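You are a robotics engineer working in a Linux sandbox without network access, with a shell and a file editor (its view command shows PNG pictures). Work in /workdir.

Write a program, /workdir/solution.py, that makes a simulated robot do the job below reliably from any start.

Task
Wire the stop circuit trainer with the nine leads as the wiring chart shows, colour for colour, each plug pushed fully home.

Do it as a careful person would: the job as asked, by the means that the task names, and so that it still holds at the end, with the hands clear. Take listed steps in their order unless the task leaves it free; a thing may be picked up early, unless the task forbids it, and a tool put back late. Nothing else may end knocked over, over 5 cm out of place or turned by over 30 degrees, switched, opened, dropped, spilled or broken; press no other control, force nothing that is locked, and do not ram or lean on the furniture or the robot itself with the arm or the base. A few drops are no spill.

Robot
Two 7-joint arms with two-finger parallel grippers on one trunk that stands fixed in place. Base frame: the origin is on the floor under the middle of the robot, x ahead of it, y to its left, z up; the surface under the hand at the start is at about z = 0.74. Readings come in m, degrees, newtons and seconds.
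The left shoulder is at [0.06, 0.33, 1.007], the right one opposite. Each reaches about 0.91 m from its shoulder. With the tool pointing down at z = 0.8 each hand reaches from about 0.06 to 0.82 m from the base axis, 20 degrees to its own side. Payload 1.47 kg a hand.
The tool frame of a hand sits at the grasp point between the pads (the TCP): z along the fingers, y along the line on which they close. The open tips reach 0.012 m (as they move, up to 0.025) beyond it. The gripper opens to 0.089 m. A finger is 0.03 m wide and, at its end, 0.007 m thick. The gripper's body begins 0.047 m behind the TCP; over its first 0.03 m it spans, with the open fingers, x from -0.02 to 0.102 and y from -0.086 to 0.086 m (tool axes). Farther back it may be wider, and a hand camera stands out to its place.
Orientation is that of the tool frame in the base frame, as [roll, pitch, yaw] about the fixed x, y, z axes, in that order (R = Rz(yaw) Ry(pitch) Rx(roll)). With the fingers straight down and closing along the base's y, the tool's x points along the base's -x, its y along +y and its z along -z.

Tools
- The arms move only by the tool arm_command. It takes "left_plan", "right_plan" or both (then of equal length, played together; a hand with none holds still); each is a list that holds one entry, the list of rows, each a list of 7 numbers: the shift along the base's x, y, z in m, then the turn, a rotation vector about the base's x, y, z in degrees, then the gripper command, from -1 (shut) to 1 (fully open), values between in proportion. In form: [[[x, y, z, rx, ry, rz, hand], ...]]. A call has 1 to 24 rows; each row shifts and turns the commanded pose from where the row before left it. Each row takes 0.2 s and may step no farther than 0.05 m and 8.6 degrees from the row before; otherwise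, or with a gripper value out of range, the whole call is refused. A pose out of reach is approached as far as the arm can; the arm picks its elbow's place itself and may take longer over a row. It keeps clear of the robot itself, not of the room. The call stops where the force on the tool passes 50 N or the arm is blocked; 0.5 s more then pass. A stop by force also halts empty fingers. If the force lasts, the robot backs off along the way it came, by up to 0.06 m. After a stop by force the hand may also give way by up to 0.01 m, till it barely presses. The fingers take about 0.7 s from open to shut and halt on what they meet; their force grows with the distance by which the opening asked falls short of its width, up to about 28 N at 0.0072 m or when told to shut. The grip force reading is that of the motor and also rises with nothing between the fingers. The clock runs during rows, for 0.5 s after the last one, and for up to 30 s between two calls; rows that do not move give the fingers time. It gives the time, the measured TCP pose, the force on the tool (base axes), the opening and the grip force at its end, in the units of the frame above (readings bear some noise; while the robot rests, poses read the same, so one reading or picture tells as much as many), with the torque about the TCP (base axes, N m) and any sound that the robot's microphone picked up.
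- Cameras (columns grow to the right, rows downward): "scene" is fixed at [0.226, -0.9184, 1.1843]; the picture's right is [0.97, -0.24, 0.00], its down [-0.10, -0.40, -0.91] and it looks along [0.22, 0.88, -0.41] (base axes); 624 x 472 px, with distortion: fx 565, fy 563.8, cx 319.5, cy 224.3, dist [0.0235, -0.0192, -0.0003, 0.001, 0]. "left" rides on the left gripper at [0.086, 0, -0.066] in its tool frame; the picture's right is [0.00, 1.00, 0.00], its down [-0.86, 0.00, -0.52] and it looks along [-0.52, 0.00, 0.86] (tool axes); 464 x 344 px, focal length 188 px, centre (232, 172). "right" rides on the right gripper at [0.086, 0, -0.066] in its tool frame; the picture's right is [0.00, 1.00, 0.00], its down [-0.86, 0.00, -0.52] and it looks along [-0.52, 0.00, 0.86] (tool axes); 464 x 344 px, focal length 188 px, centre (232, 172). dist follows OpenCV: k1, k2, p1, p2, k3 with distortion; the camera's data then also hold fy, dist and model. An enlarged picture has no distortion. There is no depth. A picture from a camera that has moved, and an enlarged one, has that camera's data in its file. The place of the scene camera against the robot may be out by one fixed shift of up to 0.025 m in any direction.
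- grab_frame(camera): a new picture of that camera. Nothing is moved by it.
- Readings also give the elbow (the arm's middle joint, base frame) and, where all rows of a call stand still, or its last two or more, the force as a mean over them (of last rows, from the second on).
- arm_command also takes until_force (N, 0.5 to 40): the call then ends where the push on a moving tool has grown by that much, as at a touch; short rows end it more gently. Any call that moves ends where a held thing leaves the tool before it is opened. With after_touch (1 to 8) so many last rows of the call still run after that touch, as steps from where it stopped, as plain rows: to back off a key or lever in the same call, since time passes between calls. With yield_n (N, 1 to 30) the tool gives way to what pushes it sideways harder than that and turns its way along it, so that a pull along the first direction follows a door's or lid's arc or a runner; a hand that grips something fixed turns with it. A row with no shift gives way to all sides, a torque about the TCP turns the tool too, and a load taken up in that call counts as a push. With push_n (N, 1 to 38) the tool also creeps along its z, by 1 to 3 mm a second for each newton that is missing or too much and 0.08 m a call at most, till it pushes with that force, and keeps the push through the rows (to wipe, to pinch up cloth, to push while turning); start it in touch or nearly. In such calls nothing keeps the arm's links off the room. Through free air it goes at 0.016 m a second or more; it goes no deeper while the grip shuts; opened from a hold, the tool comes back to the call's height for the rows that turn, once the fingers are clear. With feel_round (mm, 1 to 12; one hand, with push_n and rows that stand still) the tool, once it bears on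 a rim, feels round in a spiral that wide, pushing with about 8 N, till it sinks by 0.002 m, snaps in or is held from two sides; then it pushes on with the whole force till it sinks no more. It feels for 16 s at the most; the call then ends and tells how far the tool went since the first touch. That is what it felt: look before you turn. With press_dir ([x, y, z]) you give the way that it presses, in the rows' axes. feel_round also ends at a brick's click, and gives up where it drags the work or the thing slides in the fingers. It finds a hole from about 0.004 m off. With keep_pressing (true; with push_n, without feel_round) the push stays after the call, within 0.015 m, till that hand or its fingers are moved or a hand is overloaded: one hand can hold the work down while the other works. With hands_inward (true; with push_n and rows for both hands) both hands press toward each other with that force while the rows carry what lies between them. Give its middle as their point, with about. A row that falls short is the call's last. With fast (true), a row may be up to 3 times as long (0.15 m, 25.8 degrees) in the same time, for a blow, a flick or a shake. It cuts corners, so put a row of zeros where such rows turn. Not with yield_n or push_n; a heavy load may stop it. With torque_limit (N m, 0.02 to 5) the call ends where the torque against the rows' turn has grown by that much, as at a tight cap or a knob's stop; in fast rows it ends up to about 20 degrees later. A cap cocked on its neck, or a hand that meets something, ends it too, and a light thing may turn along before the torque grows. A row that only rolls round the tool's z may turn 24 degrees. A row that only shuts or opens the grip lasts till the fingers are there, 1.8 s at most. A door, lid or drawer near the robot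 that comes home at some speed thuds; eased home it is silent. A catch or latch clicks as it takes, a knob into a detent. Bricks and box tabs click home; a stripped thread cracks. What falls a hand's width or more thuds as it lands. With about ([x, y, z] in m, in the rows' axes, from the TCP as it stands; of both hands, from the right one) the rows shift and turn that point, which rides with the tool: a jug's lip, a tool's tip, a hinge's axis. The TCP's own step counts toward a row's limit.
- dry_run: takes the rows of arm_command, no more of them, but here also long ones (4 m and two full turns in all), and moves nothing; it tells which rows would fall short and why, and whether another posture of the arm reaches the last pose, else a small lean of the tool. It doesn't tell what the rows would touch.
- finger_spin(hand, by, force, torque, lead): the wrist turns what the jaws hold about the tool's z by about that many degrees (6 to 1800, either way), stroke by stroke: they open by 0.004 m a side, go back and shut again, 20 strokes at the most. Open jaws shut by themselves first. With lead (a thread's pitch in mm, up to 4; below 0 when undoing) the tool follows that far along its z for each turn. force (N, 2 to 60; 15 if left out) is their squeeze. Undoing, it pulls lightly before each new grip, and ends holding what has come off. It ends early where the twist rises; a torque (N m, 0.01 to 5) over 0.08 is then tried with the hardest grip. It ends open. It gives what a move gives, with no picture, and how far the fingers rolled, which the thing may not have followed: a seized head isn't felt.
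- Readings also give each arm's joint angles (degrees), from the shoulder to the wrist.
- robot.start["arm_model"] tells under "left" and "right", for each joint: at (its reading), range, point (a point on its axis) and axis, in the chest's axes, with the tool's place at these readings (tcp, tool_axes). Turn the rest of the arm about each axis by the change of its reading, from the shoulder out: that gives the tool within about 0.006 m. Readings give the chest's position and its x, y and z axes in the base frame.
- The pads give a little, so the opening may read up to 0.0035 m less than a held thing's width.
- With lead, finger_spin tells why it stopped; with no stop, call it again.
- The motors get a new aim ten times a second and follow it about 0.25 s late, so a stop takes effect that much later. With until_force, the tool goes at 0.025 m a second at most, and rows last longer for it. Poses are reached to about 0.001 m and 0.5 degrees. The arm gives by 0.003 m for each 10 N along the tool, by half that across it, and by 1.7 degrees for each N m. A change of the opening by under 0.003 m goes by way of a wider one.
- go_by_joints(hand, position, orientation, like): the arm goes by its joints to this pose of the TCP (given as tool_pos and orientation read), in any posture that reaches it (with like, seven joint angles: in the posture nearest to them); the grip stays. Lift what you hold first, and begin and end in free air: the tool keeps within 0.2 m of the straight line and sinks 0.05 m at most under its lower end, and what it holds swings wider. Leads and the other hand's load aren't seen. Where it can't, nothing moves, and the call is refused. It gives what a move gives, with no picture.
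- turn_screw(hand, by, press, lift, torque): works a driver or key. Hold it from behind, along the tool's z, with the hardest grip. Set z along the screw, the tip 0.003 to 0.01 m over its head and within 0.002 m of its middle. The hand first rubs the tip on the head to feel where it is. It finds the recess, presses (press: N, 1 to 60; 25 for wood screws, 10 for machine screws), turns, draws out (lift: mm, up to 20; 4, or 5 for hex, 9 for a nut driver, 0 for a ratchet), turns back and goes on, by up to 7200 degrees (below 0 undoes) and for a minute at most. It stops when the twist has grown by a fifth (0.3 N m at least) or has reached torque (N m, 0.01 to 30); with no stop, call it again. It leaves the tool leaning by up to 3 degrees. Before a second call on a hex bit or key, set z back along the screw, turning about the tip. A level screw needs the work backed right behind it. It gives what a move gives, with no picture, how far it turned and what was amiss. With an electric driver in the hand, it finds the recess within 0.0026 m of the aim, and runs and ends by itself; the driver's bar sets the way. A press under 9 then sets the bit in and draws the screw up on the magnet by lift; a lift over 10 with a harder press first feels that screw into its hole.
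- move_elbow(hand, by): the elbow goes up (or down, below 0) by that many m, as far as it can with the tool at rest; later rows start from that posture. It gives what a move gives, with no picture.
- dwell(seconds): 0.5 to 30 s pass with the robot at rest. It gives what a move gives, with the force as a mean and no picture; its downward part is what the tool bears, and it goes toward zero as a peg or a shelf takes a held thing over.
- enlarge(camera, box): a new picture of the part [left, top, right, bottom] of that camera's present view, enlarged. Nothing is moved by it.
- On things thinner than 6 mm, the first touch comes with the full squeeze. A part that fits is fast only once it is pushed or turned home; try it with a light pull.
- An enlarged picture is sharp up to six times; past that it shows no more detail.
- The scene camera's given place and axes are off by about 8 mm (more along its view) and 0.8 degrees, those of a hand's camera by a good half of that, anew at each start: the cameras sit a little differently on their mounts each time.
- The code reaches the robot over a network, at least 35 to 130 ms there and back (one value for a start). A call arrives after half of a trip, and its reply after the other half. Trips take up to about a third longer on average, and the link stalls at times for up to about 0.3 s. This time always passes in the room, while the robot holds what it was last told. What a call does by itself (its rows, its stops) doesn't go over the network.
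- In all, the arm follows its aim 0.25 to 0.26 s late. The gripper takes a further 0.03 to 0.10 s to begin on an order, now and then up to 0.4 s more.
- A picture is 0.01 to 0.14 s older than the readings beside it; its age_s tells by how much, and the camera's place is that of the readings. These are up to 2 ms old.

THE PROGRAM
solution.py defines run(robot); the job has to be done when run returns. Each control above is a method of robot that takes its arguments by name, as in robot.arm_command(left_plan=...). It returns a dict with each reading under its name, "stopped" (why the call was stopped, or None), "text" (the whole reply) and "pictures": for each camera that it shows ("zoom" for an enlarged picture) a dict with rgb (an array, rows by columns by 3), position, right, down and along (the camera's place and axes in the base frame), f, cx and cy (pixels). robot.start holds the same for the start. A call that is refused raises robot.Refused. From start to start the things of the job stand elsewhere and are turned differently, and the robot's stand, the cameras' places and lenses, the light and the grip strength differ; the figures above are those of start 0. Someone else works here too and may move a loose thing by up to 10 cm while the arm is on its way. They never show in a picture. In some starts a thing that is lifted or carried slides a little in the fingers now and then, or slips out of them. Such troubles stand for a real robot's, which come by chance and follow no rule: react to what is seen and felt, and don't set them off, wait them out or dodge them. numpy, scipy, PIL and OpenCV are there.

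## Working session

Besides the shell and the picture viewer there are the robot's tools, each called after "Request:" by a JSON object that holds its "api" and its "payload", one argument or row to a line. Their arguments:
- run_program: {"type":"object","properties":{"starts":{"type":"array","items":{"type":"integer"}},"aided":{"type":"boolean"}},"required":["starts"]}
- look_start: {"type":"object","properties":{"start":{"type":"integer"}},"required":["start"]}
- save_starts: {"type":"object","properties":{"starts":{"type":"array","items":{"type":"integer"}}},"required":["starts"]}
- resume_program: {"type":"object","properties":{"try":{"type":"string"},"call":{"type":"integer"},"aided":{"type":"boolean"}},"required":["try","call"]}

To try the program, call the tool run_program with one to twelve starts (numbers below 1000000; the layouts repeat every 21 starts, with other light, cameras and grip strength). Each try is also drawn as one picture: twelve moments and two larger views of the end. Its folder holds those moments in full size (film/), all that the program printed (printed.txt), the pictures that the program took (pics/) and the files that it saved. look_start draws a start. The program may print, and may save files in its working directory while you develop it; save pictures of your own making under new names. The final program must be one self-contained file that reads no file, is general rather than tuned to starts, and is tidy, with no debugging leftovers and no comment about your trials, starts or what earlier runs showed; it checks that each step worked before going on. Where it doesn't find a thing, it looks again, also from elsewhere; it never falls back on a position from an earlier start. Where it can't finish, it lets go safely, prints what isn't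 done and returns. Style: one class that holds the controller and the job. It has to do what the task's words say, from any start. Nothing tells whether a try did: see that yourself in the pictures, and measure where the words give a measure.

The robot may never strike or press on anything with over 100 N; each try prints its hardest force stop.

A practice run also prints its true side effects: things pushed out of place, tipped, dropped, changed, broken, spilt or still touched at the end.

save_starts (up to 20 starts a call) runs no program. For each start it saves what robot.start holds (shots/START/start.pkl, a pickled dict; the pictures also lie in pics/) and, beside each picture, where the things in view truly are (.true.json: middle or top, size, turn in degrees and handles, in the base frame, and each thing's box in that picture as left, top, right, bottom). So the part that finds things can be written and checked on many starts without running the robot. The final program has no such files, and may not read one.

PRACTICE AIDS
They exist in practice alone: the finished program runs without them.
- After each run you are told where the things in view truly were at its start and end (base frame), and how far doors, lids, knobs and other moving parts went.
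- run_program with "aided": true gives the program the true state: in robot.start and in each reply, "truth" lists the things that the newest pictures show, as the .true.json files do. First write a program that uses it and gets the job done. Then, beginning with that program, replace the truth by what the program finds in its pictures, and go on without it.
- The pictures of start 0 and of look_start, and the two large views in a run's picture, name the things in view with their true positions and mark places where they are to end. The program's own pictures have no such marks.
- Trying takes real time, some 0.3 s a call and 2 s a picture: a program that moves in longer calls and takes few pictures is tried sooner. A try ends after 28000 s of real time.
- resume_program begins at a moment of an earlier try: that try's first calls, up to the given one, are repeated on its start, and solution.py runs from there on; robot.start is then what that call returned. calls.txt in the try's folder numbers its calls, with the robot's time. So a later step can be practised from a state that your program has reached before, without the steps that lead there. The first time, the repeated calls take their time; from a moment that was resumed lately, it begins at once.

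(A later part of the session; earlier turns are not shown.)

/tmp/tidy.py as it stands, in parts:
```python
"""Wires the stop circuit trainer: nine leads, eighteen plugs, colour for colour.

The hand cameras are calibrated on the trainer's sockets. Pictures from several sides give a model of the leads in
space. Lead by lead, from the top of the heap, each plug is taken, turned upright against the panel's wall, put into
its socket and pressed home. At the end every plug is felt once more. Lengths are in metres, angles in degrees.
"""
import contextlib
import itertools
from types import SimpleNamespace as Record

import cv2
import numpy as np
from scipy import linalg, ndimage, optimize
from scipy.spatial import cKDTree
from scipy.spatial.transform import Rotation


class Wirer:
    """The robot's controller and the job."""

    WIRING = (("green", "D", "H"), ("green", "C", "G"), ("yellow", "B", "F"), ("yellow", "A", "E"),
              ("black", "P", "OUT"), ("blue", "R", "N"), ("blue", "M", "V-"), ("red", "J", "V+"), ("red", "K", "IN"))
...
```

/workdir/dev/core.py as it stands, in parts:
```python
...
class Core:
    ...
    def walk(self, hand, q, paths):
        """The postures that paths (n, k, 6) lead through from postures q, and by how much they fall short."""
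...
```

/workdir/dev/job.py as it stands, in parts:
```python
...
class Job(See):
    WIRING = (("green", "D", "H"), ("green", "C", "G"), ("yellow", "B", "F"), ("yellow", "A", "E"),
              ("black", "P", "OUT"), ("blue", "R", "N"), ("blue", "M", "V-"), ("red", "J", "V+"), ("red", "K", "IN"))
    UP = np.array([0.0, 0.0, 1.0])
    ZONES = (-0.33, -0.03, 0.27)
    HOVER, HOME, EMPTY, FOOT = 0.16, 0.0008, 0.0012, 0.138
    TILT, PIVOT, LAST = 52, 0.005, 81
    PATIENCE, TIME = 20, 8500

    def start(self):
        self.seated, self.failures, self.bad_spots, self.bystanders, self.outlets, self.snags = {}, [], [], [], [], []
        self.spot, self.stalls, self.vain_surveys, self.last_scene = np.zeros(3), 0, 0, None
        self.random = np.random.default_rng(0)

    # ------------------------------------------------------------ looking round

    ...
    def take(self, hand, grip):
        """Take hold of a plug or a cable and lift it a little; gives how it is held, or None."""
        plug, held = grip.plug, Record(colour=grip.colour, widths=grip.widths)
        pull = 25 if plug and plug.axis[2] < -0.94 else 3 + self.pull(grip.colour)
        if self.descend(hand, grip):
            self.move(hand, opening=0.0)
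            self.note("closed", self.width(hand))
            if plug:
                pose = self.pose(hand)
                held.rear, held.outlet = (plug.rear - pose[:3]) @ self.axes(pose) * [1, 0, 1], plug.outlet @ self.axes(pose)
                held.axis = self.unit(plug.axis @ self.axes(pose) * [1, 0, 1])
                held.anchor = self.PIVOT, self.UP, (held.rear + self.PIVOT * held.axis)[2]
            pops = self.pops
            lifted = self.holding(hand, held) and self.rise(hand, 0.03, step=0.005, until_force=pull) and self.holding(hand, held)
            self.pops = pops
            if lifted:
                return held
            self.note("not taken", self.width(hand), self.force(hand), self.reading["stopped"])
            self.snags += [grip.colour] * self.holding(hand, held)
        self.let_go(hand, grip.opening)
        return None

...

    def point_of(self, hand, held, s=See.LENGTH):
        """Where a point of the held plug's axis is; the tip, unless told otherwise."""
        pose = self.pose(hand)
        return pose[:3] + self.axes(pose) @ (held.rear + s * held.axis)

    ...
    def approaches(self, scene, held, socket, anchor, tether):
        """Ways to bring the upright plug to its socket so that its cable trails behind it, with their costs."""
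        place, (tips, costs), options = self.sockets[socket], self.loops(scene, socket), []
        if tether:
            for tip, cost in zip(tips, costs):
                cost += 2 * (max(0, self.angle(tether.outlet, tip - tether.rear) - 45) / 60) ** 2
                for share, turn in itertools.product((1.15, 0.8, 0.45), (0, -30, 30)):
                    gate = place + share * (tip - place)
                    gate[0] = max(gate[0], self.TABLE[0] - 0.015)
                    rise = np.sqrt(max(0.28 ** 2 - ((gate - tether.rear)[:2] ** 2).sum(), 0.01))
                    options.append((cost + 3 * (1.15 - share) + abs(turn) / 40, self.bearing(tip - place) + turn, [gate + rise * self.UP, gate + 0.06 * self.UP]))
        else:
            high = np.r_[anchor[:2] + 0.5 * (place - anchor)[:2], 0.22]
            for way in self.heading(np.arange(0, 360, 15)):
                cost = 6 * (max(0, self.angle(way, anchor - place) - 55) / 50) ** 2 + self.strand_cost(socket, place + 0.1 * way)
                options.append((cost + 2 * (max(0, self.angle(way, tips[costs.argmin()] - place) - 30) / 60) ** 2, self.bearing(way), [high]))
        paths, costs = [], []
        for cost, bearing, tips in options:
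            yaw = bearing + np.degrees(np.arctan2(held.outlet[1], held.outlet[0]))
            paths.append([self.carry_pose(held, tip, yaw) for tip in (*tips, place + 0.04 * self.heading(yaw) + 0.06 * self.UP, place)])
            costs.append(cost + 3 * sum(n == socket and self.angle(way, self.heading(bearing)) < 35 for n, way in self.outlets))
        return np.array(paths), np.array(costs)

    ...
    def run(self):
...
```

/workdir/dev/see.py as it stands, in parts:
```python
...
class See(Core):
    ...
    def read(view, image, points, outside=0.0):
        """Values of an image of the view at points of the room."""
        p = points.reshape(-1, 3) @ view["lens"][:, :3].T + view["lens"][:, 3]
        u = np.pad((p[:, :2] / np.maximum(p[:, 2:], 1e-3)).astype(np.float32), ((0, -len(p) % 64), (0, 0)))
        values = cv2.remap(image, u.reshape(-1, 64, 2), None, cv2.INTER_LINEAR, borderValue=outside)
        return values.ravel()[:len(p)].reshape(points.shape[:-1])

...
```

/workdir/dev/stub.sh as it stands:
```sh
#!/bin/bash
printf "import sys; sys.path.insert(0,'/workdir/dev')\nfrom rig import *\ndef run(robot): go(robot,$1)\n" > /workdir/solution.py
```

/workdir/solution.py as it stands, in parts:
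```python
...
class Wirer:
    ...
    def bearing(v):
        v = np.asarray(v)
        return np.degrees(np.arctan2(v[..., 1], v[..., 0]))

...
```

```bash
cd /workdir; find . -type f | wc -l; du -sh .; find runs -type f | cut -d/ -f2 | sort | uniq -c | awk '{printf "%s:%s ",$2,$1}'; echo; ls -R dev/old | head -40; ps aux | head -20; grep -n "snags" dev/job.py; tail -22 solution.py
```

```text
4176
2.0G	.
004_start0:5 005_start0:4 006_start0:5 006_start21:5 006_start42:5 007_start0:32 007_start10:32 007_start13:32 008_start1:36 008_start11:36 008_start14:36 008_start15:36 008_start2:35 008_start3:36 008_start4:36 008_start5:34 008_start6:36 008_start7:35 008_start8:36 008_start9:36 009_start1:18 010_start1:19 011_start1:19 012_start1:20 013_start1:18 014_start1:12 015_start1:35 015_start4:34 016_start1:38 017_start1:23 018_start1:5 019_start1:25 020_start1:16 021_start1:16 022_start1:74 022_start4:71 023_start1:80 023_start2:94 023_start4:73 023_start7:89 024_start0:94 024_start1:141 024_start2:115 024_start4:134 025_start0:109 025_start1:193 025_start2:104 025_start4:109 025_start5:115 025_start7:134 026_start7:8 027_start5:11 028_start105:146 028_start106:166 028_start107:154 028_start108:167 028_start109:152 028_start110:163 028_start111:161 028_start112:158 029_start109:36 
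dev/old:
core.py
job.py
see.py
v28
v33
v35
v38
v41

dev/old/v28:
core.py
job.py
see.py

dev/old/v33:

dev/old/v35:

dev/old/v38:

dev/old/v41:
USER       PID %CPU %MEM    VSZ   RSS TTY      STAT START   TIME COMMAND
root         1  1.1  0.3  62788 12424 ?        S<Ll 11:31   0:11 /process_api --firecracker-init --addr 0.0.0.0:2024 --max-ws-buffer-size 32768 --block-local-connections --log-vsock-port 5002 --control-vsock-port 5001 --listen-vsock-port 2024 --tcp-readiness-only --auth-required
root         2  0.0  0.0      0     0 ?        S    11:31   0:00 [kthreadd]
root         3  0.0  0.0      0     0 ?        S    11:31   0:00 [pool_workqueue_release]
root         4  0.0  0.0      0     0 ?        I<   11:31   0:00 [kworker/R-rcu_gp]
root         5  0.0  0.0      0     0 ?        I<   11:31   0:00 [kworker/R-sync_wq]
root         6  0.0  0.0      0     0 ?        I<   11:31   0:00 [kworker/R-kvfree_rcu_reclaim]
root         7  0.0  0.0      0     0 ?        I<   11:31   0:00 [kworker/R-slub_flushwq]
root         8  0.0  0.0      0     0 ?        I<   11:31   0:00 [kworker/R-netns]
root        10  0.0  0.0      0     0 ?        I<   11:31   0:00 [kworker/0:0H-kblockd]
root        13  0.0  0.0      0     0 ?        I<   11:31   0:00 [kworker/R-mm_percpu_wq]
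root        14  0.0  0.0      0     0 ?        S    11:31   0:00 [ksoftirqd/0]
root        15  0.0  0.0      0     0 ?        I    11:31   0:00 [rcu_preempt]
root        16  0.0  0.0      0     0 ?        S    11:31   0:00 [rcu_exp_par_gp_kthread_worker/0]
root        17  0.0  0.0      0     0 ?        S    11:31   0:00 [rcu_exp_gp_kthread_worker]
root        18  0.0  0.0      0     0 ?        S    11:31   0:00 [migration/0]
root        19  0.0  0.0      0     0 ?        I<   11:31   0:00 [kworker/R-vmap_drain]
root        20  0.0  0.0      0     0 ?        I<   11:31   0:00 [kworker/R-vmap_drain_helpers]
root        21  0.0  0.0      0     0 ?        S    11:31   0:00 [cpuhp/0]
root        22  0.0  0.0      0     0 ?        S    11:31   0:00 [cpuhp/1]
14:        self.seated, self.failures, self.bad_spots, self.bystanders, self.outlets, self.snags = {}, [], [], [], [], []
289:            self.snags += [grip.colour] * self.holding(hand, held)
295:        return 5 + 11 * min(self.snags.count(colour), 2)
623:                self.snags = [colour for colour in self.snags if colour != held.colour]
627:        self.snags += [held.colour] * self.holding(hand, held)
984:        crossed = [p for p in self.seated.values() if self.snags.count(p.colour) > 3 and self.next_socket(p.colour)]
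1002:            self.snags = []
        cv2.putText(im,'%d'%(p.quality*100),tuple(P(p.centre)+[8,-8]),0,0.35,(255,255,255))
    for l in lines: cv2.polylines(im,[np.ascontiguousarray(P(l))],False,(255,255,255),1)
    return im
class T(Dbg,Wirer):
    def show(s,scene):
        os.makedirs('scenes',exist_ok=True)
        hi=scene.low[:2]+np.array(scene.votes.shape[1:])*s.CELL
        px=0.001 if hi[1]-scene.low[1]>0.4 else 0.0005
        cv2.imwrite('scenes/%04d.png'%s.ncalls,top(s,scene,[l.path for l in getattr(scene,'leads',[])],px=px,lo=scene.low[:2],hi=hi))
        if hasattr(scene,'leads'): s.note('leads',' '.join('%s%d/%.0f/%.0f/b%.1f'%('ygbrk'[l.colour],len(l.plugs),l.doubt,l.margin,s.burial(l)) for l in scene.leads))
        s.note('scene',[v['call'] for v in scene.views][::4],' '.join('(%.0f,%.0f,%.0f q%.0f m%.0f)'%(*p.centre*1000,p.quality*100,p.margin*100) for p in scene.plugs))
    def peek(s,hand,point,span): s.side(point,span)
    def next_step(s):
        s.dump('step_%04d.pkl'%s.ncalls)
        if time.time()-s.t0>60*165: s.note('WALL TIME'); return False
        try: return super().next_step()
        except Exception:
            s.note('ERROR',traceback.format_exc()); raise
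def run(robot):
    cv2.setNumThreads(1)
    s=T(robot); s.t0=time.time(); s.scene_cam={k:v for k,v in robot.start['pictures']['scene'].items() if k!='rgb'}; s.run(); s.dump('end.pkl')
    print(len(s.seated),'seated; wall min',round((time.time()-s.t0)/60),'cpu',round(time.process_time()))
```

```bash
cd /workdir; cp solution.py dev/old/solution_041_debug.py; cp dev/core.py dev/see.py dev/job.py dev/old/v41/
find runs -name '*.pkl' -not -path 'runs/029_start109/*' -delete; du -sh .
cat > dev/ed.py <<'E'
def sub(path, pairs):
    s=open(path).read()
    for a,b in pairs:
        assert s.count(a)==1,(path,s.count(a),a)
        s=s.replace(a,b)
    open(path,'w').write(s)
E
cat > dev/build.py <<'E'
"""build.py [out.py] : merge core/see/job into the tidy /workdir/solution.py"""
import ast, sys
HEAD = '''"""Wires the stop circuit trainer: nine leads, eighteen plugs, colour for colour.

The hand cameras are calibrated on the trainer's sockets. Pictures from several sides give a model of the leads in
space. Lead by lead, from the top of the heap, each plug is taken, turned upright against the panel's wall, put into
its socket and pressed home. At the end every plug is felt once more. Lengths are in metres, angles in degrees.
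"""
import contextlib
import itertools
from types import SimpleNamespace as Record

import cv2
import numpy as np
from scipy import linalg, ndimage, optimize
from scipy.spatial import cKDTree
from scipy.spatial.transform import Rotation


class Wirer:
    """The robot's controller and the job."""

'''
DROP = ('note', 'show', 'peek', 'told')
consts, methods = [], []
for name in ('job', 'core', 'see'):
    src = open('/workdir/dev/%s.py' % name).read(); lines = src.split('\n')
    cls = [n for n in ast.parse(src).body if isinstance(n, ast.ClassDef)][0]
    kill = set()
    for node in ast.walk(cls):
        if isinstance(node, ast.FunctionDef) and node.name in DROP:
            kill |= set(range(node.lineno - 2, node.end_lineno))
        if isinstance(node, ast.Expr) and isinstance(node.value, ast.Call) and getattr(node.value.func, 'attr', '') in DROP:
            kill |= set(range(node.lineno - 1, node.end_lineno))
    last_const = max(n.end_lineno for n in cls.body if isinstance(n, ast.Assign))
    consts.append((name, '\n'.join(lines[cls.lineno:last_const])))
    methods.append((name, '\n'.join(l for k, l in enumerate(lines) if k >= last_const and k not in kill).strip('\n')))
consts, methods = dict(consts), dict(methods)
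text = HEAD + '\n\n'.join(consts[n] for n in ('job', 'core', 'see')) + '\n\n' + '\n\n'.join(methods[n] for n in ('core', 'see', 'job')) + '\n'
text = text.replace('See.LENGTH', 'LENGTH')
text += '\n\ndef run(robot):\n    cv2.setNumThreads(1)\n    Wirer(robot).run()\n'
out = [a for a in sys.argv[1:] if a.endswith('.py')] or ['/workdir/solution.py']
compile(text, out[0], 'exec'); open(out[0], 'w').write(text); print(out[0], text.count('\n'), 'lines')
E
cd dev; python build.py /tmp/tidy.py; cat > lint.py <<'E'
import ast,sys,builtins
src=open(sys.argv[1]).read(); t=ast.parse(src); cls=[n for n in t.body if isinstance(n,ast.ClassDef)][0]
defs=[n.name for n in cls.body if isinstance(n,ast.FunctionDef)]
print('dups',{d for d in defs if defs.count(d)>1})
consts={x.id for n in cls.body if isinstance(n,ast.Assign) for x in ast.walk(n.targets[0]) if isinstance(x,ast.Name)}
at=[n for n in ast.walk(t) if isinstance(n,ast.Attribute) and isinstance(n.value,ast.Name) and n.value.id=='self']
st={n.attr for n in at if isinstance(n.ctx,ast.Store)}; ld={n.attr for n in at if isinstance(n.ctx,ast.Load)}
print('undefined',ld-st-set(defs)-consts); print('unused',(st|set(defs)|consts)-ld); print('clash',st&(set(defs)|consts))
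glob={a.asname or a.name for n in t.body if isinstance(n,(ast.Import,ast.ImportFrom)) for a in n.names}|{'Wirer'}
allld={n.id for n in ast.walk(t) if isinstance(n,ast.Name)}; print('unused imports',glob-allld)
for f in cls.body:
    if isinstance(f,ast.FunctionDef):
        S={n.id for n in ast.walk(f) if isinstance(n,ast.Name) and isinstance(n.ctx,ast.Store)}|{a.arg for n in ast.walk(f) if isinstance(n,ast.arguments) for a in n.args+[x for x in (n.vararg,n.kwarg) if x]}|{n.name for n in ast.walk(f) if isinstance(n,(ast.FunctionDef,ast.ExceptHandler)) and n is not f and n.name}
        L={n.id for n in ast.walk(f) if isinstance(n,ast.Name) and isinstance(n.ctx,ast.Load)}
        a,b=S-L-{'_'},L-S-glob-set(dir(builtins))
        if a or b: print(f.name,'unused',a,'undef',b)
print('longest',max(map(len,src.split('\n'))),sum(len(l)>150 for l in src.split('\n')))
E
python lint.py /tmp/tidy.py
```

```text
162M	.
/tmp/tidy.py 2084 lines
dups set()
undefined set()
unused {'run', '__init__'}
clash set()
unused imports set()
point_of unused set() undef {'LENGTH'}
longest 162 2
```

```bash
cd /workdir; sed -n 400,576p dev/core.py; cat dev/dbg.py | head -60
```

```text
        radius = np.hypot(*np.mgrid[-8:9, -8:9]) * pitch
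        inner, outer = (np.exp(-((radius - r) / 0.0015) ** 2) for r in (0.005, 0.0115))
        rings = np.zeros(shape, np.float32)
        for view in views:
            grey = self.flatten(view, view["rgb"][..., 1].astype(np.float32), self.FACE, corner, shape, pitch)
            dark, light = (cv2.filter2D(grey, -1, k / k.sum()) for k in (inner, outer))
            dullest = cv2.erode(cv2.blur(grey, (2, 2)), (np.abs(radius - 0.012) < 0.001).astype(np.uint8))
            rings = np.maximum(rings, np.clip((light - dark) / (light + 20), 0, 0.4) * (dullest > 0.3 * light))
        rings = cv2.GaussianBlur(cv2.dilate(rings, np.ones((3, 3))), (0, 0), 1)
        padded, best = np.pad(rings, 150), (0, self.TABLE_FRAME)
        for yaw in np.radians(np.arange(-40, 40.1, 1.25)):
            cells = np.round(offsets @ [[np.cos(yaw), np.sin(yaw)], [-np.sin(yaw), np.cos(yaw)]] / pitch).astype(int) + 150
            score = sum(padded[i:i + shape[0], j:j + shape[1]] for i, j in cells) / len(cells)
            if score.max() > best[0]:
                place = corner + pitch * np.array(np.unravel_index(score.argmax(), shape))
                best = score.max(), (*place, self.origin[2], yaw)
        self.note("trainer", best)
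        return best

    def ring(self, view, centre, search):
        """The pixel at the middle of the socket's ring that lies near centre, or None."""
        grey = view["rgb"][..., 1]
        spokes = self.heading(np.arange(0, 360, 11.25))
        if search:
            grid = np.mgrid[-search:search:21j, -search:search:21j, 0:1].reshape(3, -1).T + centre
            dark, light = (self.sample(grey, self.project(view, grid[:, None] + r * spokes[::2]))
                           for r in (self.RING - 0.002, self.RING + 0.0015))
            centre = grid[np.argmax(np.nan_to_num(np.sort(light - dark, 1)[:, :12].mean(1)))]
        radii = self.RING + np.linspace(-0.0024, 0.0018, 29)
        for _ in range(2):
            profile = self.sample(grey, self.project(view, centre + spokes[:, None] * radii[:, None]))
            if np.isnan(profile).any():
                return None
            dark, light = np.median(profile[:, 0]), np.median(profile[:, -1])
            clean = (profile[:, -1] > 0.8 * light) & (profile[:, 0] < dark + 0.25 * (light - dark))
            if clean.sum() < 24 or dark > 0.6 * light:
                return None
            edge = radii[-1] - np.trapezoid(((profile - dark) / (light - dark)).clip(0, 1), radii)
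            fit = np.linalg.lstsq(np.c_[spokes[:, :2], np.ones(len(spokes))][clean], edge[clean], rcond=None)[0]
            centre = centre + [fit[0], fit[1], 0]
        return self.project(view, centre)

    def calibrate(self, views, search):
        """Fit the cameras' mounts and the bench's frame to the sockets that the views show."""
        places = np.array(list(self.sockets.values()))
        found = [[(p, self.ring(v, p, search)) for p in places] for v in views]
        found = [(v, np.array([p for p, u in f if u is not None]), np.array([u for _, u in f if u is not None]))
                 for v, f in zip(views, found) if sum(u is not None for _, u in f) >= 3]
        self.note("sockets seen", len({tuple(p) for _, seen, _ in found for p in seen}))
        if len({tuple(p) for _, seen, _ in found for p in seen}) < 13:
            return False, []
        frame, offsets = self.frame.copy(), {hand: self.offsets([v for v in views if v["hand"] == hand]) for hand in self.HANDS}
        unbiased = np.concatenate([np.r_[np.zeros(6), -offsets[hand][1]] for hand in self.HANDS])

        def misses(x):
            self.mount = dict(zip(self.HANDS, (x[:18] + unbiased).reshape(2, 9)))
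            self.origin, self.turn = frame[:3] + x[18:21], Rotation.from_euler("z", frame[3] + x[21]).as_matrix()
            seen = [(self.project(v, p) - u).ravel() * np.linalg.norm(p[0] - self.camera(v)[0]) / v["f"] for v, p, u in found]
            return np.concatenate(seen + [x[:18] * np.tile([0.03] * 3 + [0.015] * 3 + [0.1] * 3, 2)]) * 1000

        first = np.r_[np.r_[self.mount["left"], self.mount["right"]] - unbiased, np.zeros(4)]
        fit = optimize.least_squares(misses, first, loss="soft_l1", f_scale=0.2, x_scale=0.01)
        errors = np.abs(misses(fit.x)[:-18])
        self.set_frame(frame + fit.x[18:])
        for hand, (eye, shift) in offsets.items():
            bias, felt = self.mount[hand][6:] + shift, np.zeros(3)
            if hand in self.touches:
                felt[2] = self.origin[2] + self.FACE + self.TIPS - self.touches[hand] - bias[2]
            self.eye[hand], self.bias[hand] = eye + self.mount[hand][:3] @ self.EYE_AXES + felt, bias + felt
        self.note("calibrated", [len(p) for _, p, _ in found], found and np.median(errors), self.frame, self.mount, self.bias, self.eye)
        return np.median(errors) < 0.4, [v for v, _, _ in found]

    def offsets(self, views):
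        """Split the places given for a hand's camera into its place on the tool and a shift that is fixed in the room."""
        rows = [np.c_[v["tool"][1] @ self.EYE_AXES[2], np.eye(3)] for v in views] + [0.01 * np.eye(4)]
        rest = [v["position"] - v["tool"][0] - v["tool"][1] @ self.EYE for v in views] + [np.zeros(4)]
        fit = np.linalg.lstsq(np.vstack(rows), np.concatenate(rest), rcond=None)[0]
        return self.EYE + fit[0] * self.EYE_AXES[2], fit[1:]

    def feel_face(self, hand):
        """Note at what height the shut fingers meet the panel; the lowest of some places, as a cable may lie on one."""
        heights = []
        for x, y in ((-0.1, 0.035), (-0.03, -0.042), (-0.1, -0.118)):
            top = np.array([x, y, self.FACE + self.TIPS, 0, 0, 0])
            if self.reach(hand, top + [0, 0, 0.07, 0, 0, 0]):
                self.move(hand, opening=0.0)
                if self.move(hand, top + [0, 0, 0.012, 0, 0, 0], until_force=3) and -1 < self.feel_top(hand, top) < 0.005:
                    heights.append(self.measured(hand)[0][2])
                self.move(hand, top + [0, 0, 0.07, 0, 0, 0])
        self.move(hand, opening=self.SPAN)
        self.note("face", hand, np.array(heights) + self.bias[hand][2] - self.origin[2] - self.FACE - self.TIPS)
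        if heights:
            self.touches[hand] = np.mean([z for z in heights if z < min(heights) + 0.0006])

    def folding(self, hand):
        """The pose ahead of the shoulder from which the arm is folded back over it, and the folded pose."""
        shoulder, inward = self.arms[hand]["point"][0], -1 if hand == "left" else 1
        return np.array([np.r_[shoulder + [0.38, 0.05 * inward, 0.05], 0, 5, 0], np.r_[shoulder + [0.08, 0.01 * inward, 0.36], 0, 42, 0]])

    def park(self, hand):
        """Fold the arm back, out of the other's way; by rows, as going by the joints may swing the elbow wide there."""
        ready, folded = self.folding(hand)
        if np.linalg.norm((self.pose(hand) - folded)[:3]) > 0.05:
            self.rise(hand, max(0, 0.15 - self.pose(hand)[2]), until_force=8)
            if self.reach(hand, ready, self.plan(hand, np.array([[ready, folded]]), False)[0][0]):
                self.travel(hand, folded)

    def engage(self, hand):
        """Make room for this hand's work, and unfold its arm."""
        if self.working != hand:
            self.park(self.other(hand))
            self.working = hand
        ready, folded = self.folding(hand)
        if np.linalg.norm((self.pose(hand) - folded)[:3]) < 0.05:
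            self.travel(hand, ready)

    def viewpoints(self, hand, centre, span):
        """Poses from which the hand's camera sees a place from four sides, with their postures, and how far from ideal they are."""
        height = np.clip(0.16 + 0.32 * span, 0.22, 0.33)
        inward = self.unit((self.arms[hand]["point"][0] - centre) * [1, 1, 0])
        shifts, yaws = self.corners((0, 0.05, 0.1, -0.05, -0.1), (0, 70, -70) if span < 0.3 else (0,), (0,)).T[:2]
        poses = []
        for side in self.heading(np.array([90, 0, -90, 180])):
            for shift, yaw in zip(shifts, yaws):
                offset = 0.42 * height * side + shift * inward
                tilt = 12 - np.degrees(np.arctan2(offset @ self.heading(yaw), height))
                poses.append(self.eye_pose(centre + offset + [0, 0, height], yaw, tilt))
        q, strain = self.postures(hand, np.array(poses), False)
        twisted = (np.abs(q[:, 2]) > 0.3) | (np.abs(q[:, 4]) > 0.5)
        unfit = (strain >= 1) | (q[:, 3] > np.radians(np.where(twisted, 163, 170)))
        costs = (strain.clip(0.6) / 10 - 0.06 + 9 * unfit).reshape(4, -1) + np.abs(shifts) + 0.03 * (yaws != 0)
        best = costs.argmin(1) + len(shifts) * np.arange(4)
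        return [(poses[k], q[k]) for k in best if not unfit[k]], costs.min(1).clip(0, 0.25).sum()

    def inspect(self, centre, span, favourite):
        """Pictures of a place from several sides, by the favourite hand unless the other sees it much better."""
        options = {hand: self.viewpoints(hand, centre, span) for hand in self.HANDS}
        views = []
        for hand in sorted(self.HANDS, key=lambda h: options[h][1] + 0.16 * (h != favourite)):
            stops = options[hand][0]
            if stops and len(views) < 3:
                self.engage(hand)
                if self.opening[hand] < self.SPAN:
                    self.move(hand, opening=self.SPAN)
                first = np.argmin([np.abs(pose - self.pose(hand))[:3].sum() for pose, _ in stops])
                views += [self.look(hand, centre, span) for pose, q in stops[first:] + stops[:first] if self.reach(hand, pose, q)]
        return views

    def set_up(self, enough):
        """Look for the trainer till the match is good enough, then calibrate the hand cameras on it; gives the pictures taken."""
        self.lens = {h: self.robot.start["pictures"][h] for h in self.HANDS}
        self.wall, views = np.inf, [dict(self.lens[h], hand=h) for h in self.HANDS]
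        fit, frame = self.find_trainer(views)
        for eye in ((0.36, -0.22, 0.36), (0.34, -0.12, 0.34), (0.45, -0.3, 0.38), (0.36, 0.0, 0.36)):
            if fit < enough and self.reach("right", self.eye_pose(eye, 0, 22)):
                views.append(self.picture("right", (0, 0, 464, 344)))
                fit, frame = self.find_trainer(views)
        if fit < 0.2:
            return []
        self.set_frame(frame)
        self.wall, views, middle = self.WALL, [], np.array([-0.06, -0.07, self.FACE])
        for hand, side in zip(self.HANDS, (0.1, -0.2)):
            self.engage(hand)
            towards = self.bearing(middle - self.arms[hand]["point"][0])
            for yaw, tilt, far in ((-110, -18, 0.27), (-55, 25, 0.22), (55, 5, 0.2), (110, -18, 0.27)):
                pose = np.array([0, 0, 0, towards + yaw, tilt, 0])
                sight = self.axes(pose) @ [-0.3, 0, 0.954]
                pose = self.eye_pose(middle - far * sight, pose[3], tilt)
                if pose[2] > 0.09 and self.reach(hand, pose):
                    views.append(self.look(hand, middle, 0.36))
            for x, y, z, tilt in ((-0.12, 0.12, 0.2, 10), (0.04, 0.0, 0.2, 10), (-0.12, -0.12, 0.2, 10), (-0.2, 0.0, 0.3, 10)):
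                if self.reach(hand, self.eye_pose(middle + [x + 0.06, y + side / 2 + 0.035, z], 0, tilt)):
                    views.append(self.look(hand, middle, 0.36))
            if self.calibrate(views, 0.012)[0]:
                self.feel_face(hand)
        good, views = self.calibrate(views, 0.003)
        return views if good else []
import pickle, time, numpy as np, os
np.set_printoptions(precision=4,suppress=True,linewidth=220)
class Dbg:
    """mixin: log to log.txt, keep views"""
    def note(self,*w):
        with open('log.txt','a') as f: print('[%4d %6.1f %5.0f]'%(getattr(self,'ncalls',0),self.reading.get('time_s',0),time.process_time()),*w,file=f)
    def extra(self):
        return [l[:200] for l in self.reading['text'].split('\n') if not l.startswith(('left_','right_','chest','time','stops so','hardest press')) and 'allow a turn' not in l]
    def command(self,hand,rows,**o):
        ok=super().command(hand,rows,**o); self.ncalls=getattr(self,'ncalls',0)+1
        e=self.extra()
        if e or getattr(self,'verbose',0): self.note('  cmd',hand,len(rows),o or '',self.pose(hand).round(4),'w',self.width(hand),'F',self.force(hand).round(1),np.degrees(self.joints(hand)).round(0) if getattr(self,'verbose',0)>1 else '',e or '')
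        return ok
    def jump(self,hand,q):
        q0=self.joints(hand); ok=super().jump(hand,q); self.ncalls=getattr(self,'ncalls',0)+1
        e=self.extra()
        if ok and np.abs(self.joints(hand)-q).max()>0.2: self.note('  ODDJUMP',hand,np.degrees([q0,q,self.joints(hand)]).round().tolist())
        if e or getattr(self,'verbose',0): self.note('  jump',hand,ok,self.pose(hand).round(3),np.degrees(self.joints(hand)).round(0),e or '')
        return ok
    def lift_elbow(self,hand):
        q0=self.joints(hand); super().lift_elbow(hand); self.ncalls+=1; self.note('  ELBOW',np.degrees([q0,self.joints(hand)]).round().tolist(),self.extra())
    def picture(self,hand,box):
        v=super().picture(hand,box); self.ncalls=getattr(self,'ncalls',0)+1; v['call']=self.ncalls
        os.makedirs('views',exist_ok=True); pickle.dump({k:x for k,x in v.items() if k!='rgb'}|{'rgb':v['rgb']},open('views/%04d.pkl'%self.ncalls,'wb'))
        return v
    def dump(self,name=None):
        d={k:v for k,v in self.__dict__.items() if k not in('robot','last_scene')}|{'last_scene':None}
        d['reading']={k:v for k,v in self.reading.items() if k!='pictures'}
        pickle.dump(d,open(name or 'state_%04d.pkl'%self.ncalls,'wb'))
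    @classmethod
    def load(cls,path,robot=None):
        s=cls.__new__(cls); s.__dict__.update(pickle.load(open(path,'rb'))); s.robot=robot
        if robot is not None and 'left_tool_pos' in robot.start: s.reading=robot.start
        return s
    def side(self,p,span=0.12):
        c=self.scene_cam; w=self.turn@np.array(p[:3])+self.origin-np.array(c['position'])
        z=w@c['along']; u=c['cx']+c['f']*(w@c['right'])/z; v=c['cy']+c['f']*(w@c['down'])/z; h=np.clip(c["f"]*span/z/2,52,310)
        u=np.clip(u,h,624-h); v=np.clip(v,h*.756,472-h*.756)
        im=self.robot.enlarge(camera='scene',box=[int(u-h),int(v-h*.756),int(u+h),int(v+h*.756)])['pictures']['zoom']
        self.ncalls+=1; os.makedirs('views',exist_ok=True)
        import cv2
        pickle.dump(dict(rgb=cv2.resize(im['rgb'],(464,344)),call=self.ncalls,hand='scene'),open('views/%04d.pkl'%self.ncalls,'wb'))
    @property
    def scene_cam(self):
        k=int(os.getcwd().split('start')[-1])%21
        return pickle.load(open('/workdir/shots/%d/start.pkl'%k,'rb'))['pictures']['scene']
```

```bash
cd /workdir; sed -n 1,30p dev/see.py; grep -n -E '"""|#' dev/see.py | cut -c1-170
```

```text
from core import *
import itertools
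from scipy.spatial import cKDTree
from types import SimpleNamespace as Record


class See(Core):
    COLOURS = ("yellow", "green", "blue", "red", "black")
    CHROMA = ((0.17, -1.3, 0.42), (-0.75, -0.6, 0.33), (-0.35, 0.62, 0.3), (1.15, -0.12, 0.33))
    HUES = ((0.2, -1), (-0.75, -0.65), (-0.4, 0.9), (1, -0.05))
    PANEL = (-0.150, 0.050, -0.255, 0.165, 0.0347)
    RAIL = (0.099, 0.121, -0.365, 0.275, 0.022)
    TABS = (-0.080, -0.020, -0.276, 0.186, 0.005)
    STOP = (-0.067, -0.033, 0.118, 0.152, 0.052)
    LAMP = (-0.099, -0.073, -0.227, -0.201, 0.042)
    TABLE = (-0.185, 0.33, -0.64, 0.55)
    PROFILE = np.array([(0, 5.3), (0.7, 6), (28, 6), (30, 4.6)]) / 1000
    BARREL, LENGTH, OUTLET, LEAD = 0.030, 0.048, 0.021, 0.395
    CELL, STEP = 0.002, 0.005

    # ------------------------------------------------------------ what a picture shows

    def floor(self, points, margin=0.0):
        """Height of the fixed surface under points."""
        height = np.zeros(np.shape(points)[:-1])
        for x0, x1, y0, y1, top in (self.TABS, self.RAIL, self.PANEL, self.LAMP, self.STOP):
            x, y = points[..., 0], points[..., 1]
            height = np.where((x > x0 - margin) & (x < x1 + margin) & (y > y0 - margin) & (y < y1 + margin), top, height)
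        return height

21:    # ------------------------------------------------------------ what a picture shows
24:        """Height of the fixed surface under points."""
32:        """The mask of the points' convex hull in the view."""
39:        """For each pixel the point of the fixed scene that it looks at, and whether that is an upright side."""
56:        """Add to a view how like each lead colour its pixels are, and what hides them."""
107:        """How like each colour thin lines are, which blur has mixed with the plain ground round them."""
119:        """How much darker pixels are than the ground on both sides of them."""
125:        """Balance the cameras' colours on the panel, and map its print, which is not to be taken for the black lead."""
140:        """How far the finger tips reach beyond the TCP."""
145:        """Values of an image of the view at points of the room."""
152:        """How like the colour the view is at points, and whether it can tell."""
160:    # ------------------------------------------------------------ the leads in space
163:        """Count for each cell of a box the views that show each colour there, and those that show none."""
204:        """The views for and against the colour at points."""
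211:        """Two directions square to the axis and to each other, the first one level."""
216:        """Points and normals of a barrel's outline as seen from eye."""
230:        """Fit a barrel's outline to the edges in the views; gives its pose and how well it is borne out."""
257:        """Mean likeness to the colour at points, over the views that can tell."""
262:        """Tell a barrel's pin end by its outlet and its pin."""
297:        """Find the barrels among the carved cells and fit a plug to each."""
340:        """Distance of points from a straight piece."""
345:        """Where a plug's cable may begin: the points, the ways, and a cost for each that differs from what was seen."""
352:        """Follow a cable on from points; yields step by step the likeliest paths, their ways and their doubts."""
376:        """The cable from a plug on, for so many steps or as far as it is seen."""
385:        """Follow the cable from a plug; gives the doubt and the path to each of the other plugs, and last to nowhere."""
399:        """The cable that runs under the plug in a socket: its colour, the side it passes on, and its two strands."""
417:        """Fit a traced cable to the middle of what the views show of it, which tells its height well."""
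437:        """The likeliest leads of a colour; each has a path, and its plugs at its start and, if seen, at its end."""
458:        """Points all along a lead, with its plugs, and how thick it is at each."""
467:        """Where two leads cross as seen from above: the place, and by how much the second is higher."""
478:        """Points and normals of what shows of a held plug: barrel's ends, pin, and the hole in its rear."""
490:        """Fit a held plug to the edges in its hand's pictures, in tool axes; gives its pose and how clear that is.
492:        The anchor (s, normal, level) is a plane that the point s of its axis is known to lie in."""
```

```bash
cd /workdir/dev; python - <<'E'
from ed import sub
sub('job.py',[('''        pull = 25 if plug and plug.axis[2] < -0.94 else 3 + self.pull(grip.colour)
''','''        standing = plug and plug.axis[2] < -0.94
        pull = 25 if standing else 3 + self.pull(grip.colour)
'''),
('''            self.pops = pops
            if lifted:''','''            if standing:
                self.pops = pops
            if lifted:'''),
('PATIENCE, TIME = 20, 8500','PATIENCE, TIME = 20, 9000'),
('''                    options.append((cost + 3 * (1.15 - share) + abs(turn) / 40, self.bearing(tip - place) + turn, [gate + rise * self.UP, gate + 0.06 * self.UP]))
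''','''                    gates = [gate + rise * self.UP, gate + 0.06 * self.UP]
                    options.append((cost + 3 * (1.15 - share) + abs(turn) / 40, self.bearing(tip - place) + turn, gates))
''')])
E
python build.py; python lint.py ../solution.py; cd ..; python -c "import solution; print(solution.Wirer.TIME)"; rm -rf __pycache__; grep -n -E "open\(|pickle|print\(|import |note|peek|\.show|told\(|truth|start [0-9]" solution.py; awk 'length>150{print FILENAME": "FNR": "$0}' solution.py; sed -n 18,62p solution.py; tail -42 solution.py; cp solution.py dev/old/solution_042_tidy.py
```

```text
/workdir/solution.py 2087 lines
dups set()
undefined set()
unused {'__init__', 'run'}
clash set()
unused imports set()
point_of unused set() undef {'LENGTH'}
longest 152 1
9000
7:import contextlib
8:import itertools
9:from types import SimpleNamespace as Record
11:import cv2
12:import numpy as np
13:from scipy import linalg, ndimage, optimize
14:from scipy.spatial import cKDTree
15:from scipy.spatial.transform import Rotation
701:    def learn_print(self, views):
901:                views, axis = self.showing(scene.views, points[k]), axes[best[k]]
1395:            seen = len(self.showing(scene.views, place + 0.01 * out + 0.02 * self.UP))
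2058:                print("A step was broken off:", repr(error))
2073:            print("Not done: the trainer wasn't found, so no lead is wired.")
2075:        self.learn_print(views)
2082:        print("Not done: " + ", ".join(undone) if undone else "All nine leads are wired, and each plug was felt to be home.")
solution.py: 1111:         scene.leads = [lead for c in set(colours) for lead in self.find_leads(scene, c, colours.count(c), [p for p in self.tethers() if p.colour == c])]
class Wirer:
    """The robot's controller and the job."""

    WIRING = (("green", "D", "H"), ("green", "C", "G"), ("yellow", "B", "F"), ("yellow", "A", "E"),
              ("black", "P", "OUT"), ("blue", "R", "N"), ("blue", "M", "V-"), ("red", "J", "V+"), ("red", "K", "IN"))
    UP = np.array([0.0, 0.0, 1.0])
    ZONES = (-0.33, -0.03, 0.27)
    HOVER, HOME, EMPTY, FOOT = 0.16, 0.0008, 0.0012, 0.138
    TILT, PIVOT, LAST = 52, 0.005, 81
    PATIENCE, TIME = 20, 9000

    HANDS = ("left", "right")
    SOCKETS = {
        "A": (0, 90), "C": (-40, 90), "B": (-80, 90), "D": (-120, 90),
        "E": (0, 0), "F": (-40, 0), "G": (-80, 0), "H": (-120, 0),
        "V+": (0, -85), "V-": (-40, -85), "IN": (-80, -85), "OUT": (-120, -85),
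        "J": (0, -170), "M": (-40, -170), "P": (-120, -170),
        "K": (0, -225), "N": (-40, -225), "R": (-120, -225)}
    TABLE_FRAME = (0.0, 0.0, 0.74, 0.0)
    FACE = 0.0347
    RING = 0.00825
    WALL = 0.55
    EYE = np.array([0.0864, 0.0, -0.0662])
    EYE_AXES = np.array([[0, 1, 0], [-0.8558, 0, -0.5173], [-0.5173, 0, 0.8558]])
    SPAN, TIPS = 0.089, 0.0255

    COLOURS = ("yellow", "green", "blue", "red", "black")
    CHROMA = ((0.17, -1.3, 0.42), (-0.75, -0.6, 0.33), (-0.35, 0.62, 0.3), (1.15, -0.12, 0.33))
    HUES = ((0.2, -1), (-0.75, -0.65), (-0.4, 0.9), (1, -0.05))
    PANEL = (-0.150, 0.050, -0.255, 0.165, 0.0347)
    RAIL = (0.099, 0.121, -0.365, 0.275, 0.022)
    TABS = (-0.080, -0.020, -0.276, 0.186, 0.005)
    STOP = (-0.067, -0.033, 0.118, 0.152, 0.052)
    LAMP = (-0.099, -0.073, -0.227, -0.201, 0.042)
    TABLE = (-0.185, 0.33, -0.64, 0.55)
    PROFILE = np.array([(0, 5.3), (0.7, 6), (28, 6), (30, 4.6)]) / 1000
    BARREL, LENGTH, OUTLET, LEAD = 0.030, 0.048, 0.021, 0.395
    CELL, STEP = 0.002, 0.005

    def __init__(self, robot):
        self.robot = robot
        self.reading = robot.start
        self.model = robot.start["arm_model"]
        self.chest = np.array(robot.start["chest position"]), np.array(robot.start["chest axes"]).T
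        self.sockets = {n: np.array([x / 1000, y / 1000, self.FACE]) for n, (x, y) in self.SOCKETS.items()}
        for plug in self.seated.values():
            plug.checked = False
        self.stalls = 0 if sum(p.home for p in self.seated.values()) > home else self.stalls + 1
        return True

    def wire(self):
        """Work till the job is done, or till it is clear that it can't be."""
        while self.stalls < self.PATIENCE and self.reading["time_s"] < self.TIME:
            try:
                if not self.next_step():
                    return
            except Exception as error:
                print("A step was broken off:", repr(error))
                self.stalls += 1
                with contextlib.suppress(self.robot.Refused):
                    self.release()

    def release(self):
        """Lay down whatever a hand still holds."""
        for hand in self.HANDS:
            if self.opening[hand] < self.SPAN:
                self.put_down(hand)

    def run(self):
        self.start()
        views = self.set_up(0.33) or self.set_up(1)
        if not views:
            print("Not done: the trainer wasn't found, so no lead is wired.")
            return
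        self.learn_print(views)
        self.rate_hands()
        self.wire()
        for hand in self.HANDS:
            self.park(hand)
        home = [name for name, plug in self.seated.items() if plug.home]
        undone = [f"{colour} {a} to {b}" for colour, a, b in self.WIRING if a not in home or b not in home]
        print("Not done: " + ", ".join(undone) if undone else "All nine leads are wired, and each plug was felt to be home.")


def run(robot):
    cv2.setNumThreads(1)
    Wirer(robot).run()
```

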